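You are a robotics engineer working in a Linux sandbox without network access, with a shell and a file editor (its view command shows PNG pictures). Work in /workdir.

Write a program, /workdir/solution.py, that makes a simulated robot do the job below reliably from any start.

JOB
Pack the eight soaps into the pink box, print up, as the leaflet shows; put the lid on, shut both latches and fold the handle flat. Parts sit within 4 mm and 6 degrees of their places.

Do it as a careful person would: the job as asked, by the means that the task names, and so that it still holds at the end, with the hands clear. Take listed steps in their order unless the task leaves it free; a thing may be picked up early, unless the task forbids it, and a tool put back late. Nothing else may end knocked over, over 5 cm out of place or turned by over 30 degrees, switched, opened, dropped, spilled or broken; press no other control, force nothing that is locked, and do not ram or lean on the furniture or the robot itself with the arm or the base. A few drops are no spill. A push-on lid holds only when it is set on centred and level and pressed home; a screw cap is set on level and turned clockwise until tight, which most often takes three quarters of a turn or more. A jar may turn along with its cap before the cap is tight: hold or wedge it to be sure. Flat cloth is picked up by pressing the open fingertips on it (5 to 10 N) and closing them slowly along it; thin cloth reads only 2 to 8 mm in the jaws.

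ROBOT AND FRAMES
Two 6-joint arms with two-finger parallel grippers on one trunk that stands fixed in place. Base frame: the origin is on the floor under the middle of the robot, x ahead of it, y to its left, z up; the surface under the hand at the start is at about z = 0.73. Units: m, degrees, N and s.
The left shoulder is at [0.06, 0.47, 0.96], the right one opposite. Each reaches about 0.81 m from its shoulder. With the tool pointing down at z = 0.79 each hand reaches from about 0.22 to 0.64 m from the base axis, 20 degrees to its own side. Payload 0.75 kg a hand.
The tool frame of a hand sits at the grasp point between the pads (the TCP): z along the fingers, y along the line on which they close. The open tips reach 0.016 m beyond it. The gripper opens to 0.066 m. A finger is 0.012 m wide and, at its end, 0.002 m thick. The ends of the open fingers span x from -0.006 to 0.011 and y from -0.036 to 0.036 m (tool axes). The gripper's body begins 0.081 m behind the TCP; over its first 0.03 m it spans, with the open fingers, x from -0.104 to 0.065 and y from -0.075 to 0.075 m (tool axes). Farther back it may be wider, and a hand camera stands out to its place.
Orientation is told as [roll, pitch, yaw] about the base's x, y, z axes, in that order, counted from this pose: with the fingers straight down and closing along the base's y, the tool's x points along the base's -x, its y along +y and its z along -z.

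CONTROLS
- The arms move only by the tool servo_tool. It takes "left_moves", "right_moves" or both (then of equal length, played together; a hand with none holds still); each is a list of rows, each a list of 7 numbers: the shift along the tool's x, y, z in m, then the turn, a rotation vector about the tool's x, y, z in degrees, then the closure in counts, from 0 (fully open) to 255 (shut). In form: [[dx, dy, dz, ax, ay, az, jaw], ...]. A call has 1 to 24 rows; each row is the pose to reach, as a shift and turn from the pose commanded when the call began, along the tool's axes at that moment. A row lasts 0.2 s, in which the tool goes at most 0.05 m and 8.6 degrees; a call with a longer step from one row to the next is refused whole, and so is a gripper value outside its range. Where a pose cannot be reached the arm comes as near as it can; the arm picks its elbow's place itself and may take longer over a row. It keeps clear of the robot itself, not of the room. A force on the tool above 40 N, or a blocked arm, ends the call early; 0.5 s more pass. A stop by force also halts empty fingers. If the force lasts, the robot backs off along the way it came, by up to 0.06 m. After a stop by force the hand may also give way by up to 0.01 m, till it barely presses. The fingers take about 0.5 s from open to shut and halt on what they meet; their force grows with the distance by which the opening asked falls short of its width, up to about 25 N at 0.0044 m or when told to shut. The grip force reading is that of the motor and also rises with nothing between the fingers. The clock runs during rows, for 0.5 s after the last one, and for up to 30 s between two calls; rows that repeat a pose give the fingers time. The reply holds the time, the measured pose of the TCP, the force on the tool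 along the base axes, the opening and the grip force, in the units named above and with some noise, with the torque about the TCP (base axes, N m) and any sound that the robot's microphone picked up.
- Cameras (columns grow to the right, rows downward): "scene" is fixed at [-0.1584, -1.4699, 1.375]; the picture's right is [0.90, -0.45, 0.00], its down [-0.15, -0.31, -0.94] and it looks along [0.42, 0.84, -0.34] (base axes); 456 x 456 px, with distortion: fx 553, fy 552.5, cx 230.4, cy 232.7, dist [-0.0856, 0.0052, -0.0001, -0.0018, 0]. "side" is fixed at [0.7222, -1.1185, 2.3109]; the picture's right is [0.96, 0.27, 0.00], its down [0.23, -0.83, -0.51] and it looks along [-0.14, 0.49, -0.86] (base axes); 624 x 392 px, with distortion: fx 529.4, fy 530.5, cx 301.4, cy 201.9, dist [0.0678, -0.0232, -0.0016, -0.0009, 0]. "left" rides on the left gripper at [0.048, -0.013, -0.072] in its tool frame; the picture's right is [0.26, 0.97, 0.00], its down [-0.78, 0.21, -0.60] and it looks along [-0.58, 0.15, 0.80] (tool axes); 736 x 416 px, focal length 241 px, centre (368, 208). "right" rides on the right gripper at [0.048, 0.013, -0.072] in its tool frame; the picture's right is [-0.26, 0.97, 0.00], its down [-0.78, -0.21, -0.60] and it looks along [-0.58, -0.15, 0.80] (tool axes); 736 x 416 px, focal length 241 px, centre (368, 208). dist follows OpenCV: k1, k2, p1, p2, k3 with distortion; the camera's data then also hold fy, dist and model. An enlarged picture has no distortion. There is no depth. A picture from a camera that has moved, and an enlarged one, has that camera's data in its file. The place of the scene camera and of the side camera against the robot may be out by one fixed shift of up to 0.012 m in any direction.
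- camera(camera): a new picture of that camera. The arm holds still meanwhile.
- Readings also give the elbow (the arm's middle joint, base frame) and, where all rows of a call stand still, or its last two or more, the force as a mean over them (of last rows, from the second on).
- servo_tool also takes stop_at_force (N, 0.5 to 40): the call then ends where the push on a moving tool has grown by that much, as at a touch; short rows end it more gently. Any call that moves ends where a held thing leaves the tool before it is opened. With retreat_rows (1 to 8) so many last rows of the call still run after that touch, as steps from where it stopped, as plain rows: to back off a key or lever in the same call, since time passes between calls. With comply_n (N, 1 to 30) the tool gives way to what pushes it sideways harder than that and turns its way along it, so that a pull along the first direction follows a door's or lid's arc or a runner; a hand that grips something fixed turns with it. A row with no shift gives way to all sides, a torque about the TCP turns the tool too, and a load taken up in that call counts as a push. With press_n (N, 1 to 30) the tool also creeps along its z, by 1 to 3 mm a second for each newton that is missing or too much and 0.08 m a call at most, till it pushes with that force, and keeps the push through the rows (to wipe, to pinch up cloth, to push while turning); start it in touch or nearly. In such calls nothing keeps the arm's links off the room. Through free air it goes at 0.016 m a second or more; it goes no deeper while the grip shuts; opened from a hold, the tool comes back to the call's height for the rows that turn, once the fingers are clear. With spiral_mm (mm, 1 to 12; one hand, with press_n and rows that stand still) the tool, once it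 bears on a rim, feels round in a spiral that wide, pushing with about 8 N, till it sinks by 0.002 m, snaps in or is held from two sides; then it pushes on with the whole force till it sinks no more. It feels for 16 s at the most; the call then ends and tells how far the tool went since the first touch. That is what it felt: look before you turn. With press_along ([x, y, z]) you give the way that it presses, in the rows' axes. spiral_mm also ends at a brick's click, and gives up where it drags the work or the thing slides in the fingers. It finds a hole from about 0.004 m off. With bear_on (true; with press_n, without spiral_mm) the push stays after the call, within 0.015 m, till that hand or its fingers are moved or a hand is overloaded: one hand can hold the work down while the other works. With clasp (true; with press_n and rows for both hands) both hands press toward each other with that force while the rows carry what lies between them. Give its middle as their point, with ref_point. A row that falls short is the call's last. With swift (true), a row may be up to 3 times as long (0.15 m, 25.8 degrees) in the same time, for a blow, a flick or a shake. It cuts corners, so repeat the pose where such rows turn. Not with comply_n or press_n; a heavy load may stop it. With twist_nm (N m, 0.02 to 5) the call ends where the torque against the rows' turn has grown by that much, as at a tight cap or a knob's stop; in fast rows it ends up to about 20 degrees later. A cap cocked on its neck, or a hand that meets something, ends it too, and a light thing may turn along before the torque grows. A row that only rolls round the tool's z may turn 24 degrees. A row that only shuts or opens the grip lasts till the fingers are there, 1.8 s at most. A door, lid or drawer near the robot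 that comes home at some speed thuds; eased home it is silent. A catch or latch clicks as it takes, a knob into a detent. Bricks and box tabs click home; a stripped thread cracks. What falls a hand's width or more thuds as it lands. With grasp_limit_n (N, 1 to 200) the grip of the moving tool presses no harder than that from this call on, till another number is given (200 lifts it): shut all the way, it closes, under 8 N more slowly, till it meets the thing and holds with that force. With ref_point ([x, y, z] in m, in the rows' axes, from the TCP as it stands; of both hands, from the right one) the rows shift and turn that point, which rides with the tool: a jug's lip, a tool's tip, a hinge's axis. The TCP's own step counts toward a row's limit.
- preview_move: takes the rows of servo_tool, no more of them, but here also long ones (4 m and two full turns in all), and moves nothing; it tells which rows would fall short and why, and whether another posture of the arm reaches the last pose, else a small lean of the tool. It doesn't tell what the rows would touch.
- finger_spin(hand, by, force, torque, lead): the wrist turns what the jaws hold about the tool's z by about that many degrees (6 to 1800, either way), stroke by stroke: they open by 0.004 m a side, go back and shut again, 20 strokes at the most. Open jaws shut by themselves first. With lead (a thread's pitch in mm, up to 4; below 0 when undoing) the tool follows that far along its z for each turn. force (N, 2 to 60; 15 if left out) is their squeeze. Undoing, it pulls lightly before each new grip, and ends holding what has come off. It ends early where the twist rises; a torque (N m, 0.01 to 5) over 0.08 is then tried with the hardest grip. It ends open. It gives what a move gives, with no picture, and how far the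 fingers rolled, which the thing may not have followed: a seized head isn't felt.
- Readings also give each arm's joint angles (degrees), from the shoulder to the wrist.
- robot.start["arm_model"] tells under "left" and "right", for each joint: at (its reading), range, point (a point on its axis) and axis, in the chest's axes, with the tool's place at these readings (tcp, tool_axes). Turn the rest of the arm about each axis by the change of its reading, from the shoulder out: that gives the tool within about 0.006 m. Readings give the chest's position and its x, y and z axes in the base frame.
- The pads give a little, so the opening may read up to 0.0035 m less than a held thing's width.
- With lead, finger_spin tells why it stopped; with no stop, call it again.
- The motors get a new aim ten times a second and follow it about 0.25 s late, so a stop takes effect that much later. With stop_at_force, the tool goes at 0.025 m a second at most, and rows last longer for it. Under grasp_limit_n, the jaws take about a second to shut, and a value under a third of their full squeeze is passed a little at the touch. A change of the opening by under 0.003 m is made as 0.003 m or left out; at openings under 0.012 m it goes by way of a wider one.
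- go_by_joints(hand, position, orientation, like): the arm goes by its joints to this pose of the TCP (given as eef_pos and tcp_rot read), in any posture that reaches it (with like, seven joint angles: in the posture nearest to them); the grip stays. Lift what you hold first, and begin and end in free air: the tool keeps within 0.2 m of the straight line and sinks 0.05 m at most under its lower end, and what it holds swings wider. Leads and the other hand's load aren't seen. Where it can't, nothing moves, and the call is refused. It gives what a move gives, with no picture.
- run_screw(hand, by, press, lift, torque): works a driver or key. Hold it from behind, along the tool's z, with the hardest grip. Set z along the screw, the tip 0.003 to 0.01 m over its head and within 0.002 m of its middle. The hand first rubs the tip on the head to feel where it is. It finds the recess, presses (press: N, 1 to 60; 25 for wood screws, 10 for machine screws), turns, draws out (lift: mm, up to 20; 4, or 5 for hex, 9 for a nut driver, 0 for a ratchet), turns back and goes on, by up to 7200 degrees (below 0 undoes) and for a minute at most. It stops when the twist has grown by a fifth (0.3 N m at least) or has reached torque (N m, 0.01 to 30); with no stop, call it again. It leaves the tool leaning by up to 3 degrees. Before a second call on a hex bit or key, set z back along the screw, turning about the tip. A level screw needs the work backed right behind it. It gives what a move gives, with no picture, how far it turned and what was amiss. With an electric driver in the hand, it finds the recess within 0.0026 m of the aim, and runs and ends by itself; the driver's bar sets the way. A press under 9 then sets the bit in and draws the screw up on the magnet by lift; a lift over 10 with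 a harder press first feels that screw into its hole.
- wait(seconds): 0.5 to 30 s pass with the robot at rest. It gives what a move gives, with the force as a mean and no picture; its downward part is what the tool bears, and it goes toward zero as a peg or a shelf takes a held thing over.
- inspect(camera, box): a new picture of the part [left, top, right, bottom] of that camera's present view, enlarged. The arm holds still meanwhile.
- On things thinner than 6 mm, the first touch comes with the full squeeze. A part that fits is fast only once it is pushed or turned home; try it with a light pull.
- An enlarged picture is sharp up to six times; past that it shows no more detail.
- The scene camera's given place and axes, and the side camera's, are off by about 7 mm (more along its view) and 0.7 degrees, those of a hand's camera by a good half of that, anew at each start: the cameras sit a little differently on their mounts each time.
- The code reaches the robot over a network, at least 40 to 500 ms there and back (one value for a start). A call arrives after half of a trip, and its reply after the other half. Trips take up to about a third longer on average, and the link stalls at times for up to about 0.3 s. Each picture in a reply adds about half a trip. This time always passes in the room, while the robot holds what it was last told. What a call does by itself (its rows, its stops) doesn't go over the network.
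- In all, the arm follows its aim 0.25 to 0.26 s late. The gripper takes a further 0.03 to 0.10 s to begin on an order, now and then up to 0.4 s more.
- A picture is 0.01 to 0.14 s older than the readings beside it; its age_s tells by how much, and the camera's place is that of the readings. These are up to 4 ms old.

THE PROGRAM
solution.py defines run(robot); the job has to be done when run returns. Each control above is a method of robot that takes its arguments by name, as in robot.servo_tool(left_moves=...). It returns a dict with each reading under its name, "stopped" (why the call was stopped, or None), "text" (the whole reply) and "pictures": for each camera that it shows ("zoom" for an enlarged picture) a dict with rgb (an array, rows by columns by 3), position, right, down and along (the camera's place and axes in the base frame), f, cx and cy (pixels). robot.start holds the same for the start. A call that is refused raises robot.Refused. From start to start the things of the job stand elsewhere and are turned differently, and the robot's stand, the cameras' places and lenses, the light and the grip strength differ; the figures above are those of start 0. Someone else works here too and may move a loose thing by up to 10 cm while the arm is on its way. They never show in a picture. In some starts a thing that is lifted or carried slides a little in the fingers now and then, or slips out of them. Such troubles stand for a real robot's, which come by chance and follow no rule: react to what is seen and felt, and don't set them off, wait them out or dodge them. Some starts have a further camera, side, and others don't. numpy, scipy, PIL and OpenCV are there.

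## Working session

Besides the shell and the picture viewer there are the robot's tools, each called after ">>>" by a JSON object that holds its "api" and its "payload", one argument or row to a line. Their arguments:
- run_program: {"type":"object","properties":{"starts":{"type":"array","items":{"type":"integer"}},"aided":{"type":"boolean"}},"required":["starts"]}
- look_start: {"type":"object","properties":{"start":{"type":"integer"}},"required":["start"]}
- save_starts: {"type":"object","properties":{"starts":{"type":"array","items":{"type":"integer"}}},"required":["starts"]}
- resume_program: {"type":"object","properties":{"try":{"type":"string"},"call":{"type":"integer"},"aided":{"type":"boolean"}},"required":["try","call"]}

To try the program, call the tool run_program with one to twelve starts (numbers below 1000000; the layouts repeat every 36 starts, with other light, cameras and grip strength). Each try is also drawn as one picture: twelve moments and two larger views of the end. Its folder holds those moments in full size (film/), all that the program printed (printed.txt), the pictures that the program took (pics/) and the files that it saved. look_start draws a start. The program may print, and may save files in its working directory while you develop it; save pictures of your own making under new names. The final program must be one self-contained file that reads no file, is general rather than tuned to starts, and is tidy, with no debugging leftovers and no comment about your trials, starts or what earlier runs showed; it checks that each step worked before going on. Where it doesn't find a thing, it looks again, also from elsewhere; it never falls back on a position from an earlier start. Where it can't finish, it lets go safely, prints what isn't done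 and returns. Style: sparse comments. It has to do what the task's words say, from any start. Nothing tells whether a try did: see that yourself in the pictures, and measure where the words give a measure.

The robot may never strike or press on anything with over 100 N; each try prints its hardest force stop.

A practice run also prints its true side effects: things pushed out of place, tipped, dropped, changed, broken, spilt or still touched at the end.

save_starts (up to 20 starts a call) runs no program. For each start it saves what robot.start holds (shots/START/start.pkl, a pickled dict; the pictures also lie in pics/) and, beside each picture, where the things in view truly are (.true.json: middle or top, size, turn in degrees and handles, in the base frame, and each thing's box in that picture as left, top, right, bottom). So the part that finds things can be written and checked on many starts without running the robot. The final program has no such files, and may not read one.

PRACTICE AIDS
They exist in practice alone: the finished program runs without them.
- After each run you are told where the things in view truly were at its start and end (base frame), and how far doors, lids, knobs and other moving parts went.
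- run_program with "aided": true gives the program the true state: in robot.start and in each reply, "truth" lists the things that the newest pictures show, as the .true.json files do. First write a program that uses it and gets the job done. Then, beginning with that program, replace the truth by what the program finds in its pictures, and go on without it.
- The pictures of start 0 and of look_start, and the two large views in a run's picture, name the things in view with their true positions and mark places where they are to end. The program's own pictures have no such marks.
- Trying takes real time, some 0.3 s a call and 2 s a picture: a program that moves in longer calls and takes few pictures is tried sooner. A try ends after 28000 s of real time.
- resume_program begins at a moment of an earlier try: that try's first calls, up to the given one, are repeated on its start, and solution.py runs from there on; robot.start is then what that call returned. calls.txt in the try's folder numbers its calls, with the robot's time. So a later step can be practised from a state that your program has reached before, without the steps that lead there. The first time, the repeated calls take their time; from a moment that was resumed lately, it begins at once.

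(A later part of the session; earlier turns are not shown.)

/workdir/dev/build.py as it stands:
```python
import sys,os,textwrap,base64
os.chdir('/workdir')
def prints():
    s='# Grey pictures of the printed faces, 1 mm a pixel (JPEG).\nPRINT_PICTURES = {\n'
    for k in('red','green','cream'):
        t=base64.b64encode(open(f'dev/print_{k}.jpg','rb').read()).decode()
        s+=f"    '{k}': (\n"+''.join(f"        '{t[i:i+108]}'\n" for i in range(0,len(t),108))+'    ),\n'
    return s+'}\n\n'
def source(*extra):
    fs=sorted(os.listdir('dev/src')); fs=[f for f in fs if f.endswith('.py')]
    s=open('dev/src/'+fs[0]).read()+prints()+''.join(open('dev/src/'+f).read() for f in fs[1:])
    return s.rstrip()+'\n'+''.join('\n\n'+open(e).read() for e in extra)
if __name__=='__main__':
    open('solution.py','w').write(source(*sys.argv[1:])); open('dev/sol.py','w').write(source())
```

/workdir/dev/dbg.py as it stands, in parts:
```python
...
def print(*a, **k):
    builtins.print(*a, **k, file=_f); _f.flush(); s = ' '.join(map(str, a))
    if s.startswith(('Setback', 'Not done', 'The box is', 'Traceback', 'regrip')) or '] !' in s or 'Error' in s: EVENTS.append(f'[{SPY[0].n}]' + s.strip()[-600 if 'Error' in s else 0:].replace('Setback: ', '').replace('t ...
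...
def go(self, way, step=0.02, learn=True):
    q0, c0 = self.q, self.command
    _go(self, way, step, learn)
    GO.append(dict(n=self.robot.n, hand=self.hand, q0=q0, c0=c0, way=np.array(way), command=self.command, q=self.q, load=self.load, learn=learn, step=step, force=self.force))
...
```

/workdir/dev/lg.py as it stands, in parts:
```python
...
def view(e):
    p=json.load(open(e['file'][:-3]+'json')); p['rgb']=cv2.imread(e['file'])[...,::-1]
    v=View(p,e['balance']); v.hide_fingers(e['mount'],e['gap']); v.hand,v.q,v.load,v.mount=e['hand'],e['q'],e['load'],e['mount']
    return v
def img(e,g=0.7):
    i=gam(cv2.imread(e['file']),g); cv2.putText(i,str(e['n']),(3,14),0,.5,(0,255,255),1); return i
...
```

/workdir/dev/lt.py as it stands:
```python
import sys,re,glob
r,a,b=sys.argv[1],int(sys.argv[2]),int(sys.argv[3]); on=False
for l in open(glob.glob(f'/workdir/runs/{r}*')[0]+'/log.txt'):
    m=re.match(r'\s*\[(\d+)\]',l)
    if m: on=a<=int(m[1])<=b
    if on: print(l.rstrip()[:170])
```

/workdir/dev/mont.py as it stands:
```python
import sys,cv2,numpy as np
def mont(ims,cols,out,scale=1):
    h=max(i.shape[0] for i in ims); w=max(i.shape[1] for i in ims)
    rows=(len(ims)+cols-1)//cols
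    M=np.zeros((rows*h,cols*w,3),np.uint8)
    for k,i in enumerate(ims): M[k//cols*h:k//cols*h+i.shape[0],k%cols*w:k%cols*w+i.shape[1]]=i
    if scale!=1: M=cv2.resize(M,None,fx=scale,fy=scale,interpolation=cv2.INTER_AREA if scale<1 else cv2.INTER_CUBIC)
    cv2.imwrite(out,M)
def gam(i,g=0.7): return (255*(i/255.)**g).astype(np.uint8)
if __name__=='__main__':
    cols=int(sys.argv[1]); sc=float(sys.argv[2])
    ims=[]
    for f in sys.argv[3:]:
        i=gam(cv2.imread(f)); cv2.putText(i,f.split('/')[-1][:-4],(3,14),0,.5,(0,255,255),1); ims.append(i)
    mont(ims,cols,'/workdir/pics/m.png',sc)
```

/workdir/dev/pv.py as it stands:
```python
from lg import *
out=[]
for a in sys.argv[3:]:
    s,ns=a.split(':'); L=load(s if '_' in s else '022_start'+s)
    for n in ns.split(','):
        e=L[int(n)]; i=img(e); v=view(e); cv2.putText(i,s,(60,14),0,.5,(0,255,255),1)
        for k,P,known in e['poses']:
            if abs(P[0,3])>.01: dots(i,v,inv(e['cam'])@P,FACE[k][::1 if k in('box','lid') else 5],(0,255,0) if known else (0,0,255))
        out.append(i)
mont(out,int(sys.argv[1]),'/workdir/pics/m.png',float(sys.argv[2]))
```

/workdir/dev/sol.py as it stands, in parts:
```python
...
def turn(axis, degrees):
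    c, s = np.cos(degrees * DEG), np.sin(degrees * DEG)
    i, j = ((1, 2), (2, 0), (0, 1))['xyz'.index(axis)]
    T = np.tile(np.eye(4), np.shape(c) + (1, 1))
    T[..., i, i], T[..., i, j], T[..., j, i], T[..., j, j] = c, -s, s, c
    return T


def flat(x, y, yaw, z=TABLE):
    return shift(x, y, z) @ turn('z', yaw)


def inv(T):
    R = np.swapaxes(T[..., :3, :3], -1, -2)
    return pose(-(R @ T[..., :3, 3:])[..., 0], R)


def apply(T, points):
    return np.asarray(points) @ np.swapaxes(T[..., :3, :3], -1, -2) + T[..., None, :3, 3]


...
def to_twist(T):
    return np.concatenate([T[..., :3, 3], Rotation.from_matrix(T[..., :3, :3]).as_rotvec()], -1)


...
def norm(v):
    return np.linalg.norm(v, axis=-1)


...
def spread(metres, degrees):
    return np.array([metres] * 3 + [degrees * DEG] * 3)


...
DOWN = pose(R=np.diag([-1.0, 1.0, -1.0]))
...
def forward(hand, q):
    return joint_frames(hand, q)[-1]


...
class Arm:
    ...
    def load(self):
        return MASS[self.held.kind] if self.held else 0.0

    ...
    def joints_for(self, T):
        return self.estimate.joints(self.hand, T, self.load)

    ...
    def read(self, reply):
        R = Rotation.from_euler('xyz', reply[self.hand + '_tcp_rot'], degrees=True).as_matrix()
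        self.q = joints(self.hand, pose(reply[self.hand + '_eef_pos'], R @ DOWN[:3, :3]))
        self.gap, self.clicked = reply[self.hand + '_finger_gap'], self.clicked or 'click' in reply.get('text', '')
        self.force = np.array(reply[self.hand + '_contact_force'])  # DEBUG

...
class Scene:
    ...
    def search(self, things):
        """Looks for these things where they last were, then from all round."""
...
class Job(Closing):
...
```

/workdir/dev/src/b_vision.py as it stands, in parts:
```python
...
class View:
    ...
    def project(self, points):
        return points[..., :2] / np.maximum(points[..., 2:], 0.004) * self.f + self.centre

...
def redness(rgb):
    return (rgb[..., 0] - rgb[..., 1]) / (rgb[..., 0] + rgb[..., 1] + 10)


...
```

```bash
cd /workdir && cat > dev/r7.py <<'E'
@guarded
def run(robot):
    job = Job(robot); out = []
    for hand, ys in (('left', (-0.05, 0.05, 0.12, 0.18, 0.25, 0.32)), ('right', (0.0, -0.12, -0.2, -0.3))):
        arm = job.arms[hand]
        for y, yaw, z, tilt in itertools.product(ys, (0, -90, -45) if hand == 'left' else (0, 90, 45), (0.76, 0.81, 0.9), (0,)):
            xs = np.linspace(0.3, 0.162, 24)
            T = flat(xs, y, yaw, z) @ turn('y', -tilt) @ DOWN
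            steps = to_twist(inv(forward(hand, arm.command)) @ T) / spread(1, 1)
            try: text = robot.r.preview_move(**{hand + '_moves': [[*map(float, s), 0.0] for s in steps]})['text']
            except robot.Refused as e: text = 'REFUSED ' + str(e)
            out.append((hand, y, yaw, z, tilt, text))
    pickle.dump(out, open('prev.pkl', 'wb'))
    builtins.print(out[27][-1][:900])
    arm = job.arms['left']
    arm.go([arm.joints_for(flat(0.3, 0.174, -90, 0.92) @ DOWN)])
    builtins.print('E', (arm.command - arm.q).round(1))
    for x in (0.26, 0.22, 0.19, 0.3):
        arm.go([arm.joints_for(flat(x, 0.174, -90, 0.9) @ DOWN)], learn=False)
        builtins.print(x, 'E', (arm.command - arm.q).round(1), arm.force)
    T = forward('left', arm.command)
    rep = robot.wait(seconds=0.5)
    rep = robot.go_by_joints(hand='left', position=[*map(float, T[:3, 3])], orientation=[*map(float, Rotation.from_matrix(T[:3, :3] @ DOWN[:3, :3]).as_euler('xyz', degrees=True))], like=rep['left_joint angles'])
    arm.read(rep); builtins.print(rep['text'][:300], 'E', (arm.command - arm.q).round(1), arm.force)
    for z in (0.95, 0.9):
        arm.go([arm.joints_for(flat(0.3, 0.174, -90, z) @ DOWN)], learn=False)
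        builtins.print(z, 'E', (arm.command - arm.q).round(1), arm.force)
E
python dev/build.py dev/dbg.py dev/r7.py
```

```text
(no output)
```

>>> {"api": "run_program", "payload": {
  "starts": [107],
  "aided": true
}}

```text
start 107: the program ran to its end; ended at 52 s after 100 calls; force stops 0; side effects: none; picture: runs/023_start107/film.png
truly, at the start (base frame, m): storage box middle [0.325, -0.233, 0.805], turned -88.0 degrees; soap pack middle [0.229, 0.176, 0.747], turned -91.0 degrees; soap pack middle [0.373, 0.046, 0.747], turned 91.0 degrees; soap pack middle [0.547, 0.309, 0.745], turned -118.0 degrees; soap pack middle [0.255, 0.033, 0.752], turned 81.0 degrees; soap pack middle [0.429, 0.271, 0.752], turned -105.0 degrees; soap pack middle [0.567, -0.188, 0.747], turned 92.0 degrees; soap pack middle [0.502, 0.001, 0.747], turned -101.0 degrees; soap pack middle [0.31, 0.176, 0.745], turned -91.0 degrees; soap box lid middle [0.426, -0.59, 0.741], turned -176.0 degrees; pink box left latch middle [0.321, -0.077, 0.841], turned to 168.0 degrees (shut 0.0, open 168.0); pink box right latch middle [0.329, -0.389, 0.841], turned to 168.0 degrees (shut 0.0, open 168.0)
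truly, at the end (base frame, m): storage box middle [0.325, -0.233, 0.805], turned -88.0 degrees; soap pack middle [0.229, 0.176, 0.747], turned -91.0 degrees; soap pack middle [0.373, 0.046, 0.747], turned 91.0 degrees; soap pack middle [0.547, 0.309, 0.745], turned -118.0 degrees; soap pack middle [0.255, 0.033, 0.752], turned 81.0 degrees; soap pack middle [0.429, 0.271, 0.752], turned -105.0 degrees; soap pack middle [0.567, -0.188, 0.747], turned 92.0 degrees; soap pack middle [0.502, 0.001, 0.747], turned -101.0 degrees; soap pack middle [0.31, 0.176, 0.745], turned -91.0 degrees; soap box lid middle [0.426, -0.59, 0.741], turned -176.0 degrees; pink box left latch middle [0.321, -0.077, 0.841], turned to 168.0 degrees (shut 0.0, open 168.0); pink box right latch middle [0.329, -0.389, 0.841], turned to 168.0 degrees (shut 0.0, open 168.0)
truly, parts that move: pink box left latch turns from 0 (shut) to 168 (open) degrees: 168 at the start, 168 to 168 on the way, 168 at the end; pink box right latch turns from 0 (shut) to 168 (open) degrees: 168 at the start, 168 to 168 on the way, 168 at the end
left hand would fall short: row 18, 19, 20, 21, 22, 23, 24 (row 18: the arm would meet the robot's body; short by 0.005 m and 0.0 degrees; no clear posture reaches the last pose from here)
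E [-0.1  1.   0.5  0.3 -0.4 -0.2]
0.26 E [-0.3  1.   0.3 -0.  -0.  -0.4] [ 2.2 -3.3 -0.3]
0.22 E [-0.3  0.8  0.3 -0.1  0.  -0.6] [ 2.6 -3.1 -0.6]
0.19 E [-0.1  0.9  0.3 -0.4  0.2  0. ] [ 1.8 -3.8  0.1]
0.3 E [ 0.3 -1.1 -0.6  0.1  0.5  0.1] [-2.6  3.1 -0.4]
time_s: 48.1
left_eef_pos: [0.2977, 0.1731, 0.8925]
left_tcp_rot: [-0.8, 0.6, -90.0]
left_contact_force: [-1.6, 0.4, 0.3]
left_ft_torque: [-0.04, 0.01, 0.02]
left_finger_gap: 0.066
left_grip_force: 0.1
left_joint angles: [51.2, 12.4, 0.0, 107.1, 0.2, 61.5, -38.9]
left_elbow: [0.137, 0.3739, 1.2401]
 E [ 0.2 -0.  -0.5 -0.   0.3 -0. ] [-1.6  0.4  0.3]
0.95 E [ 0.1  2.2 -0.7 -0.   0.3 -0.1] [-0.4 -0.2 -2.3]
0.9 E [ 0.1 -0.  -0.3 -0.1  0.2  0.1] [-0.1 -1.   1.9]
 wall 42
```

```bash
cd /workdir/dev && python - <<'E'
import pickle,re,numpy as np,collections
o=pickle.load(open('/workdir/runs/023_start107/prev.pkl','rb')); xs=np.linspace(.3,.162,24); D=collections.defaultdict(list)
for hand,y,yaw,z,t,text in o:
    m=re.search(r'row (\d+): ([^;]*);',text)
    D[hand,y].append('   -  ' if not m else f'{xs[int(m[1])-1]:.3f}'+('b' if 'body' in m[2] else '?'))
print('yaw 0 / 90 / 45 ; z .76 .81 .9')
for k,v in D.items(): print(k,*v[:3],'|',*v[3:6],'|',*v[6:])
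print(set(re.sub(r'[\d.]+','N',t[-1])[-150:] for t in o if 'body' not in t[-1]))
E
```

```text
yaw 0 / 90 / 45 ; z .76 .81 .9
('left', -0.05) 0.198b 0.186b    -   | 0.228b 0.216b    -   | 0.228b 0.216b    -  
('left', 0.05) 0.198b 0.186b    -   | 0.228b 0.216b    -   | 0.228b 0.216b    -  
('left', 0.12) 0.198b 0.186b    -   | 0.228b 0.222b    -   | 0.228b 0.216b    -  
('left', 0.18) 0.198b 0.186b    -   | 0.228b 0.222b    -   | 0.228b 0.216b    -  
('left', 0.25) 0.222b 0.186b    -   | 0.228b 0.222b    -   | 0.234b 0.216b    -  
('left', 0.32) 0.228b 0.186b    -   | 0.234b 0.222b    -   | 0.234b 0.216b    -  
('right', 0.0) 0.198b 0.186b 0.300? | 0.228b 0.216b 0.300? | 0.228b 0.216b 0.300?
('right', -0.12) 0.222b 0.186b    -   | 0.228b 0.222b    -   | 0.228b 0.216b    -  
('right', -0.2) 0.222b 0.186b    -   | 0.228b 0.222b    -   | 0.228b 0.216b    -  
('right', -0.3) 0.222b 0.186b    -   | 0.234b 0.222b    -   | 0.228b 0.216b    -  
{'every row is in reach', ', N, N, N, N, N, N, N, N, N, N (row N: the arm would meet the other arm; short by N m and N degrees; another posture of the arm reaches the last pose)'}
```

View /workdir/runs/023_start107/film/11_52s.png

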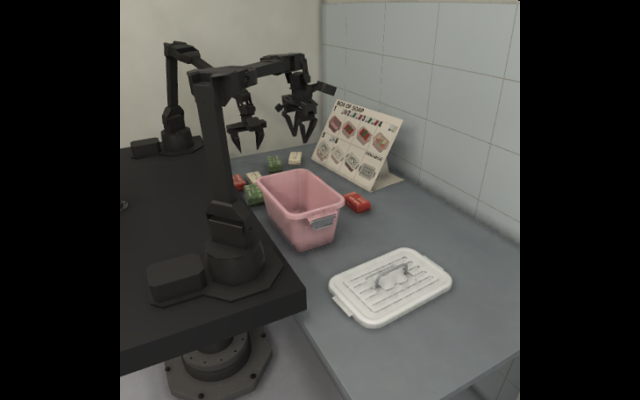

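```bash
cd /workdir/dev && python lt.py 022_start106 0 75 | cut -c1-90 | head -30; cat > t37.py <<'E'
from lg import *
L=load('022_start106'); out=[]
for n,e in list(L.items())[:22]:
    v=view(e); P=apply(inv(e['cam']),[[0.241,-0.072,0.774]]); u=v.project(P)[0]
    if P[0,2]>0 and 0<u[0]<736 and -10<u[1]<416:
        i=img(e); cv2.circle(i,tuple(u.astype(int)),30,(0,255,255),1); out.append(i); print(n,e['hand'],u.round(),norm(P).round(2))
mont(out[:6],2,'/workdir/pics/m.png',0.9)
E
python t37.py
```

```text
   [7] r sees l0.93
   [10] l sees r0.81 r0.90 r0.85 r0.88 g0.92 c0.95
   [12] l sees r0.89 r0.87 g0.95 c0.97 c0.93
   [14] l sees r0.90 c0.96
   [17] r sees b0.96 r0.95
   [19] r sees b0.96 r0.94
   [21] r sees b0.95 r0.93 r0.90
   [24] r sees l1.00
   [31] l sees b1.00 r0.86 r0.88 g0.96 c0.96
   [33] l sees r0.81 r0.89 r0.87 r0.90 g0.91 c0.94 c0.92
   [35] l sees b0.99 r0.93 r0.91 g0.96 c0.97
   [37] l sees r0.90 c0.96
   [39] l sees r0.81 r0.89 r0.88 r0.90 g0.92 c0.95 c0.92
   [41] l sees r0.89 r0.88 g0.94 c0.97 c0.94
   [43] l sees r0.91 c0.96
   [46] r sees b0.96 r0.95
   [48] r sees b0.90 r0.96 g0.95
   [50] r sees r0.95
   [52] r sees l1.00
   [54] r sees l1.00
   [56] r sees l1.00
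   [59] l sees r0.58 r0.84 r0.88 g0.94 c0.96
   [61] l sees r0.88 r0.85 g0.96 c0.95
   [63] l sees r0.94
   [66] r sees b0.93 r0.90
   [68] r sees b0.90
   [70] r sees
   [72] r sees
   [74] r sees
10 left [149.  66.] [0.44]
17 right [440.  28.] [0.34]
21 right [506.  44.] [0.39]
31 left [154.  46.] [0.47]
33 left [132.  71.] [0.44]
35 left [244.  30.] [0.36]
39 left [132.  73.] [0.44]
46 right [437.  39.] [0.35]
59 left [142. 144.] [0.45]
```

View /workdir/pics/m.png

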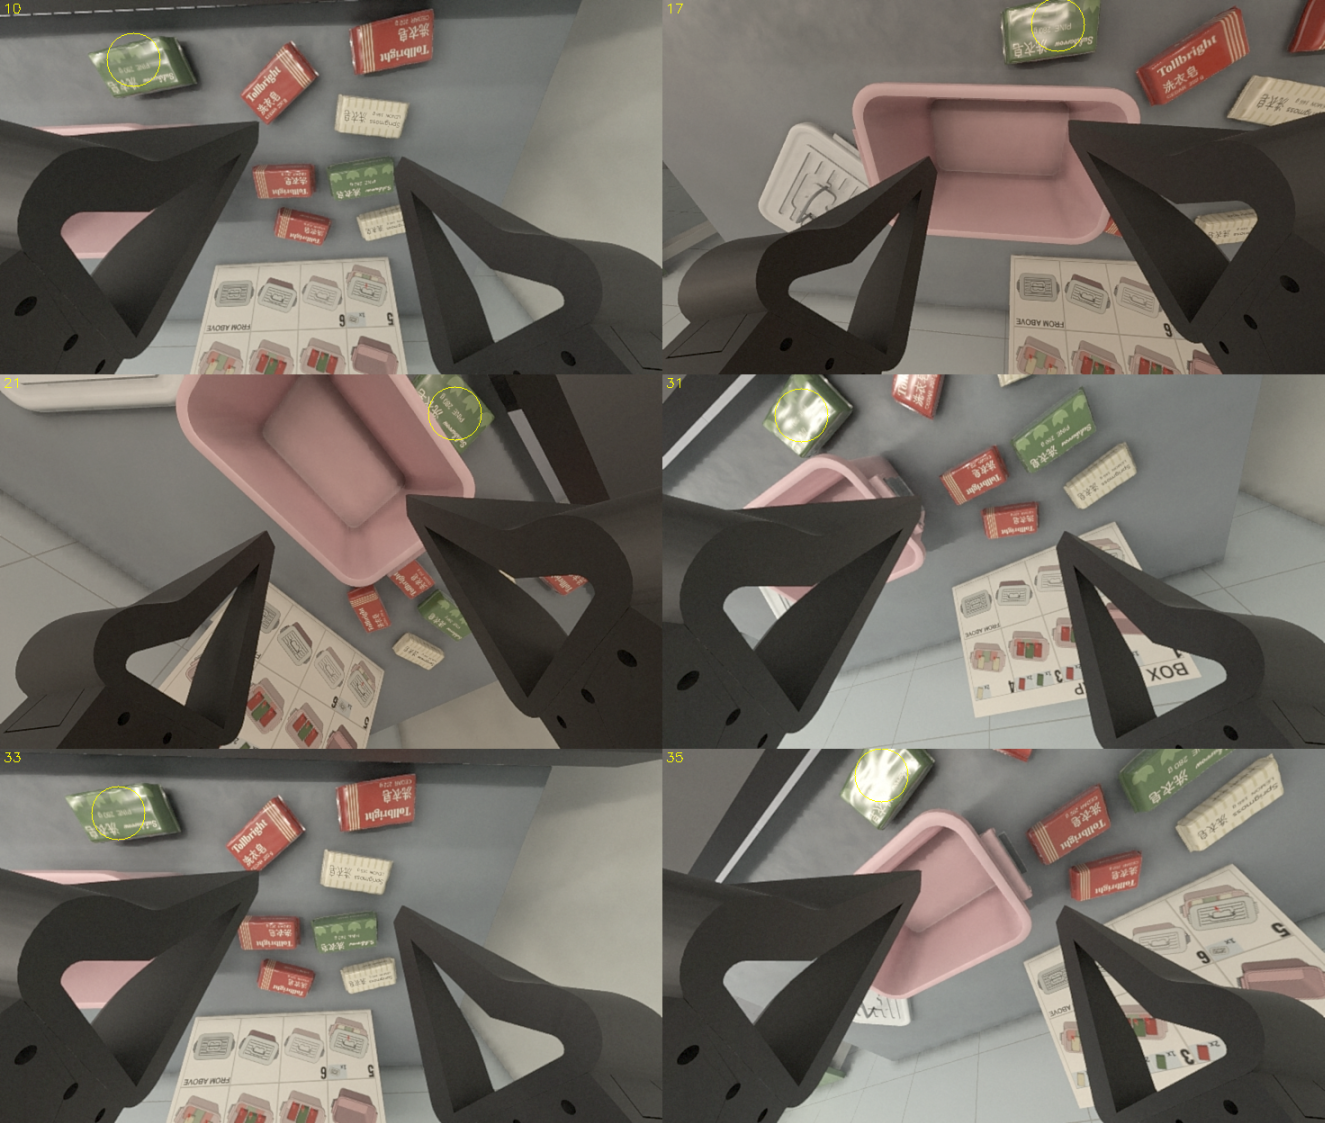

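```bash
cd /workdir/dev && python lt.py 022_start107 0 150 | cut -c1-70 | head -44; python pv.py 2 0.8 107:7,17,19,21
```

```text
   [7] r sees r0.89 c0.95
   [10] l sees g0.92 c0.94 c0.92
   [12] l sees g0.92 c0.90 r0.72
   [14] l sees c0.96 r0.95
   [17] r sees b0.50 r0.85 r0.89 r0.84 g0.90
   [19] r sees r0.94 lost:b
   [22] r sees r0.84 r0.89 r0.88 lost:b
   [24] r sees l1.00 lost:b
   [32] l sees r0.88 r0.89 g0.95 c0.96 lost:b
   [34] l sees r0.90 r0.79 g0.92 c0.94 g0.86 c0.92 lost:b
   [36] l sees r0.85 r0.91 r0.89 c0.96 lost:b
   [38] l sees r0.92 c0.95 lost:b
   [41] r sees b0.85 l0.97 r0.88 r0.89
-- checkpoint 41 cpu 7 wall 57
move red carry right [ 0.576 -0.195] [ 0.621 -0.395] 92.0
   [44] r sees r0.91
   [51] r sees   tip in red [ -2.2  -0.1 -19.6] [  0.9  -0.5 179.7]
   [54] r sees   tip in red [ -2.2  -0.1 -19.6] [  1.1  -0.5 179.7]
move box slide right [ 0.334 -0.238] [ 0.42 -0.26] -82.0
   [60] r sees b0.63
   [63] r sees
   [66] r sees
   [69] r sees
Setback: the box is not where it was
   [71] r sees r0.90 lost:b
   [75] l sees r0.91 r0.81 g0.92 c0.95 g0.87 c0.92 lost:b
   [77] l sees r0.80 g0.92 c0.92 lost:b
   [79] l sees r0.92 c0.95 lost:b
   [82] r sees r0.84 g0.89 lost:b
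   [84] r sees r0.90 r0.84 g0.88 lost:b
   [86] r sees r0.87 lost:b
   [88] r sees r0.92 lost:b
   [90] r sees l1.00 lost:b
   [92] r sees l1.00 lost:b
   [96] l sees r0.86 r0.89 g0.93 c0.95 lost:b
   [98] l sees r0.84 g0.94 c0.95 lost:b
   [100] l sees r0.95 c0.97 lost:b
   [103] r sees r0.86 g0.91 lost:b
   [105] r sees r0.91 r0.88 r0.86 lost:b
   [107] r sees r0.88 lost:b
   [109] r sees  lost:b
   [111] r sees l1.00 r0.94 lost:b
   [113] r sees l1.00 lost:b
Setback: not found: boxTraceback (most recent call last):
  File "/workdir/dev/pv.py", line 6, in <module>
    e=L[int(n)]; i=img(e); v=view(e); cv2.putText(i,s,(60,14),0,.5,(0,255,255),1)
      ~^^^^^^^^
KeyError: 21
```

View /workdir/pics/m.png

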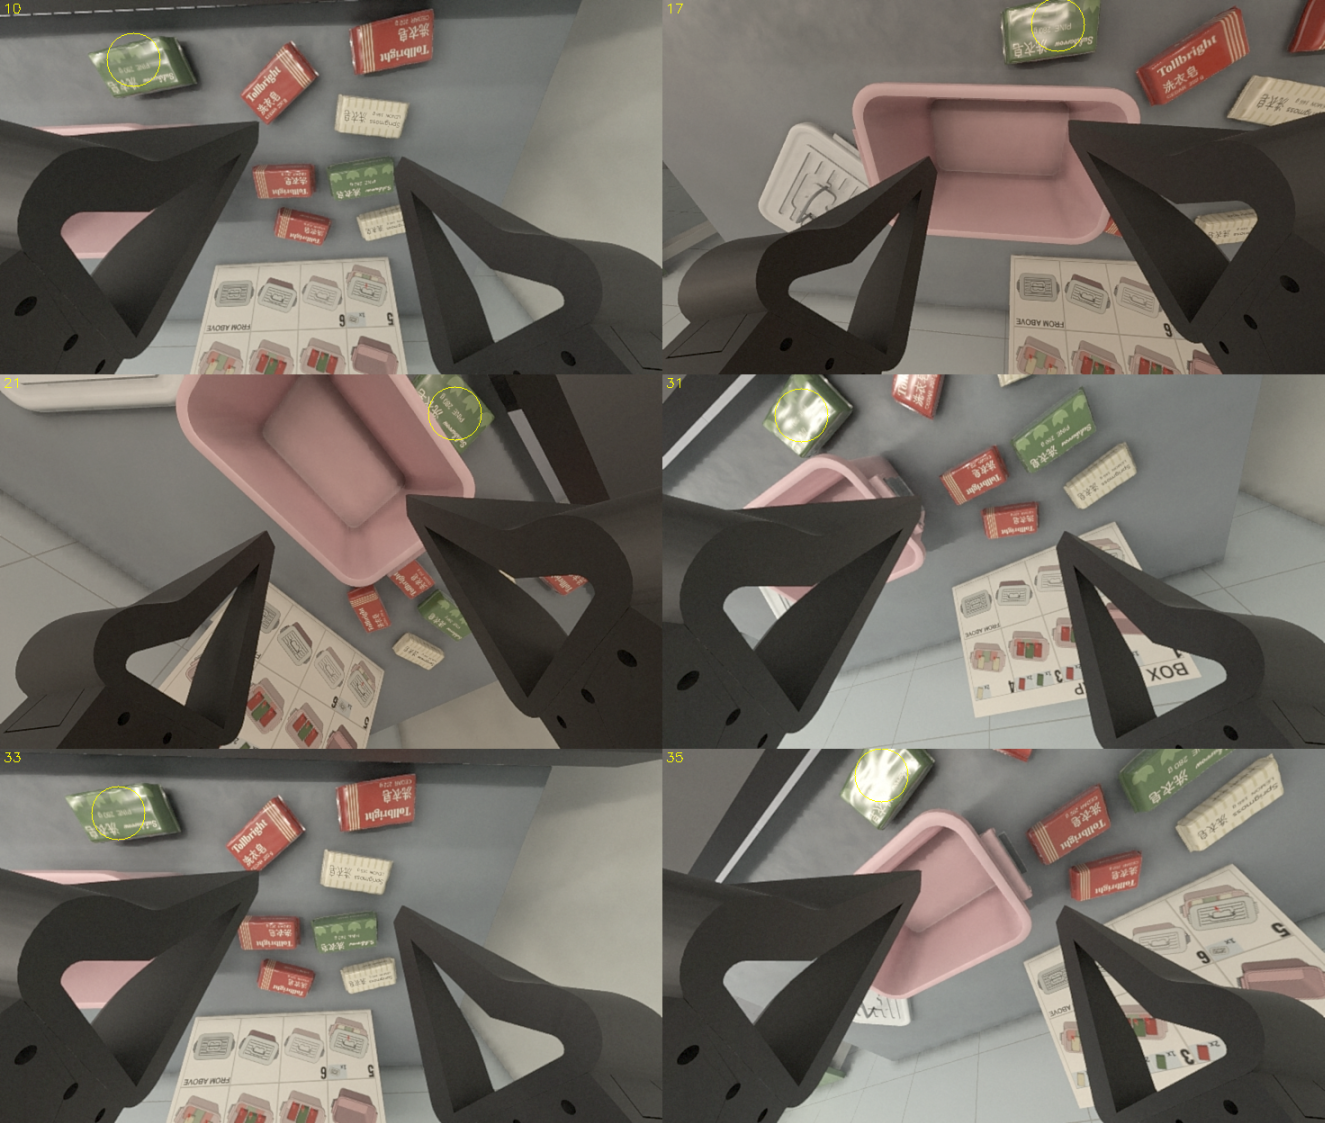

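```bash
cd /workdir/dev && cat > t38.py <<'E'
from lg import *
L=load('022_start107'); out=[]
for n in (7,19,63,82):
    e=L[n]; v=view(e); out+= [img(e,1.0), cv2.cvtColor((np.clip(redness(v.rgb)*3+.2,0,1)*255).astype(np.uint8),8)]
    print(e['balance'], cv2.imread(e['file']).reshape(-1,3).max(0), np.percentile(v.rgb.reshape(-1,3),99,0))
mont(out,2,'/workdir/pics/m.png',0.7)
E
python t38.py
```

```text
[1.0132 0.9871 0.9998] [255 255 255] [258.3282 251.6302 254.6155]
[1.0132 0.9871 0.9998] [255 255 255] [258.3325 251.6016 254.7719]
[1.0132 0.9871 0.9998] [255 255 255] [258.1677 250.3493 252.837 ]
[1.0132 0.9871 0.9998] [255 255 255] [258.3279 251.5488 254.6601]
```

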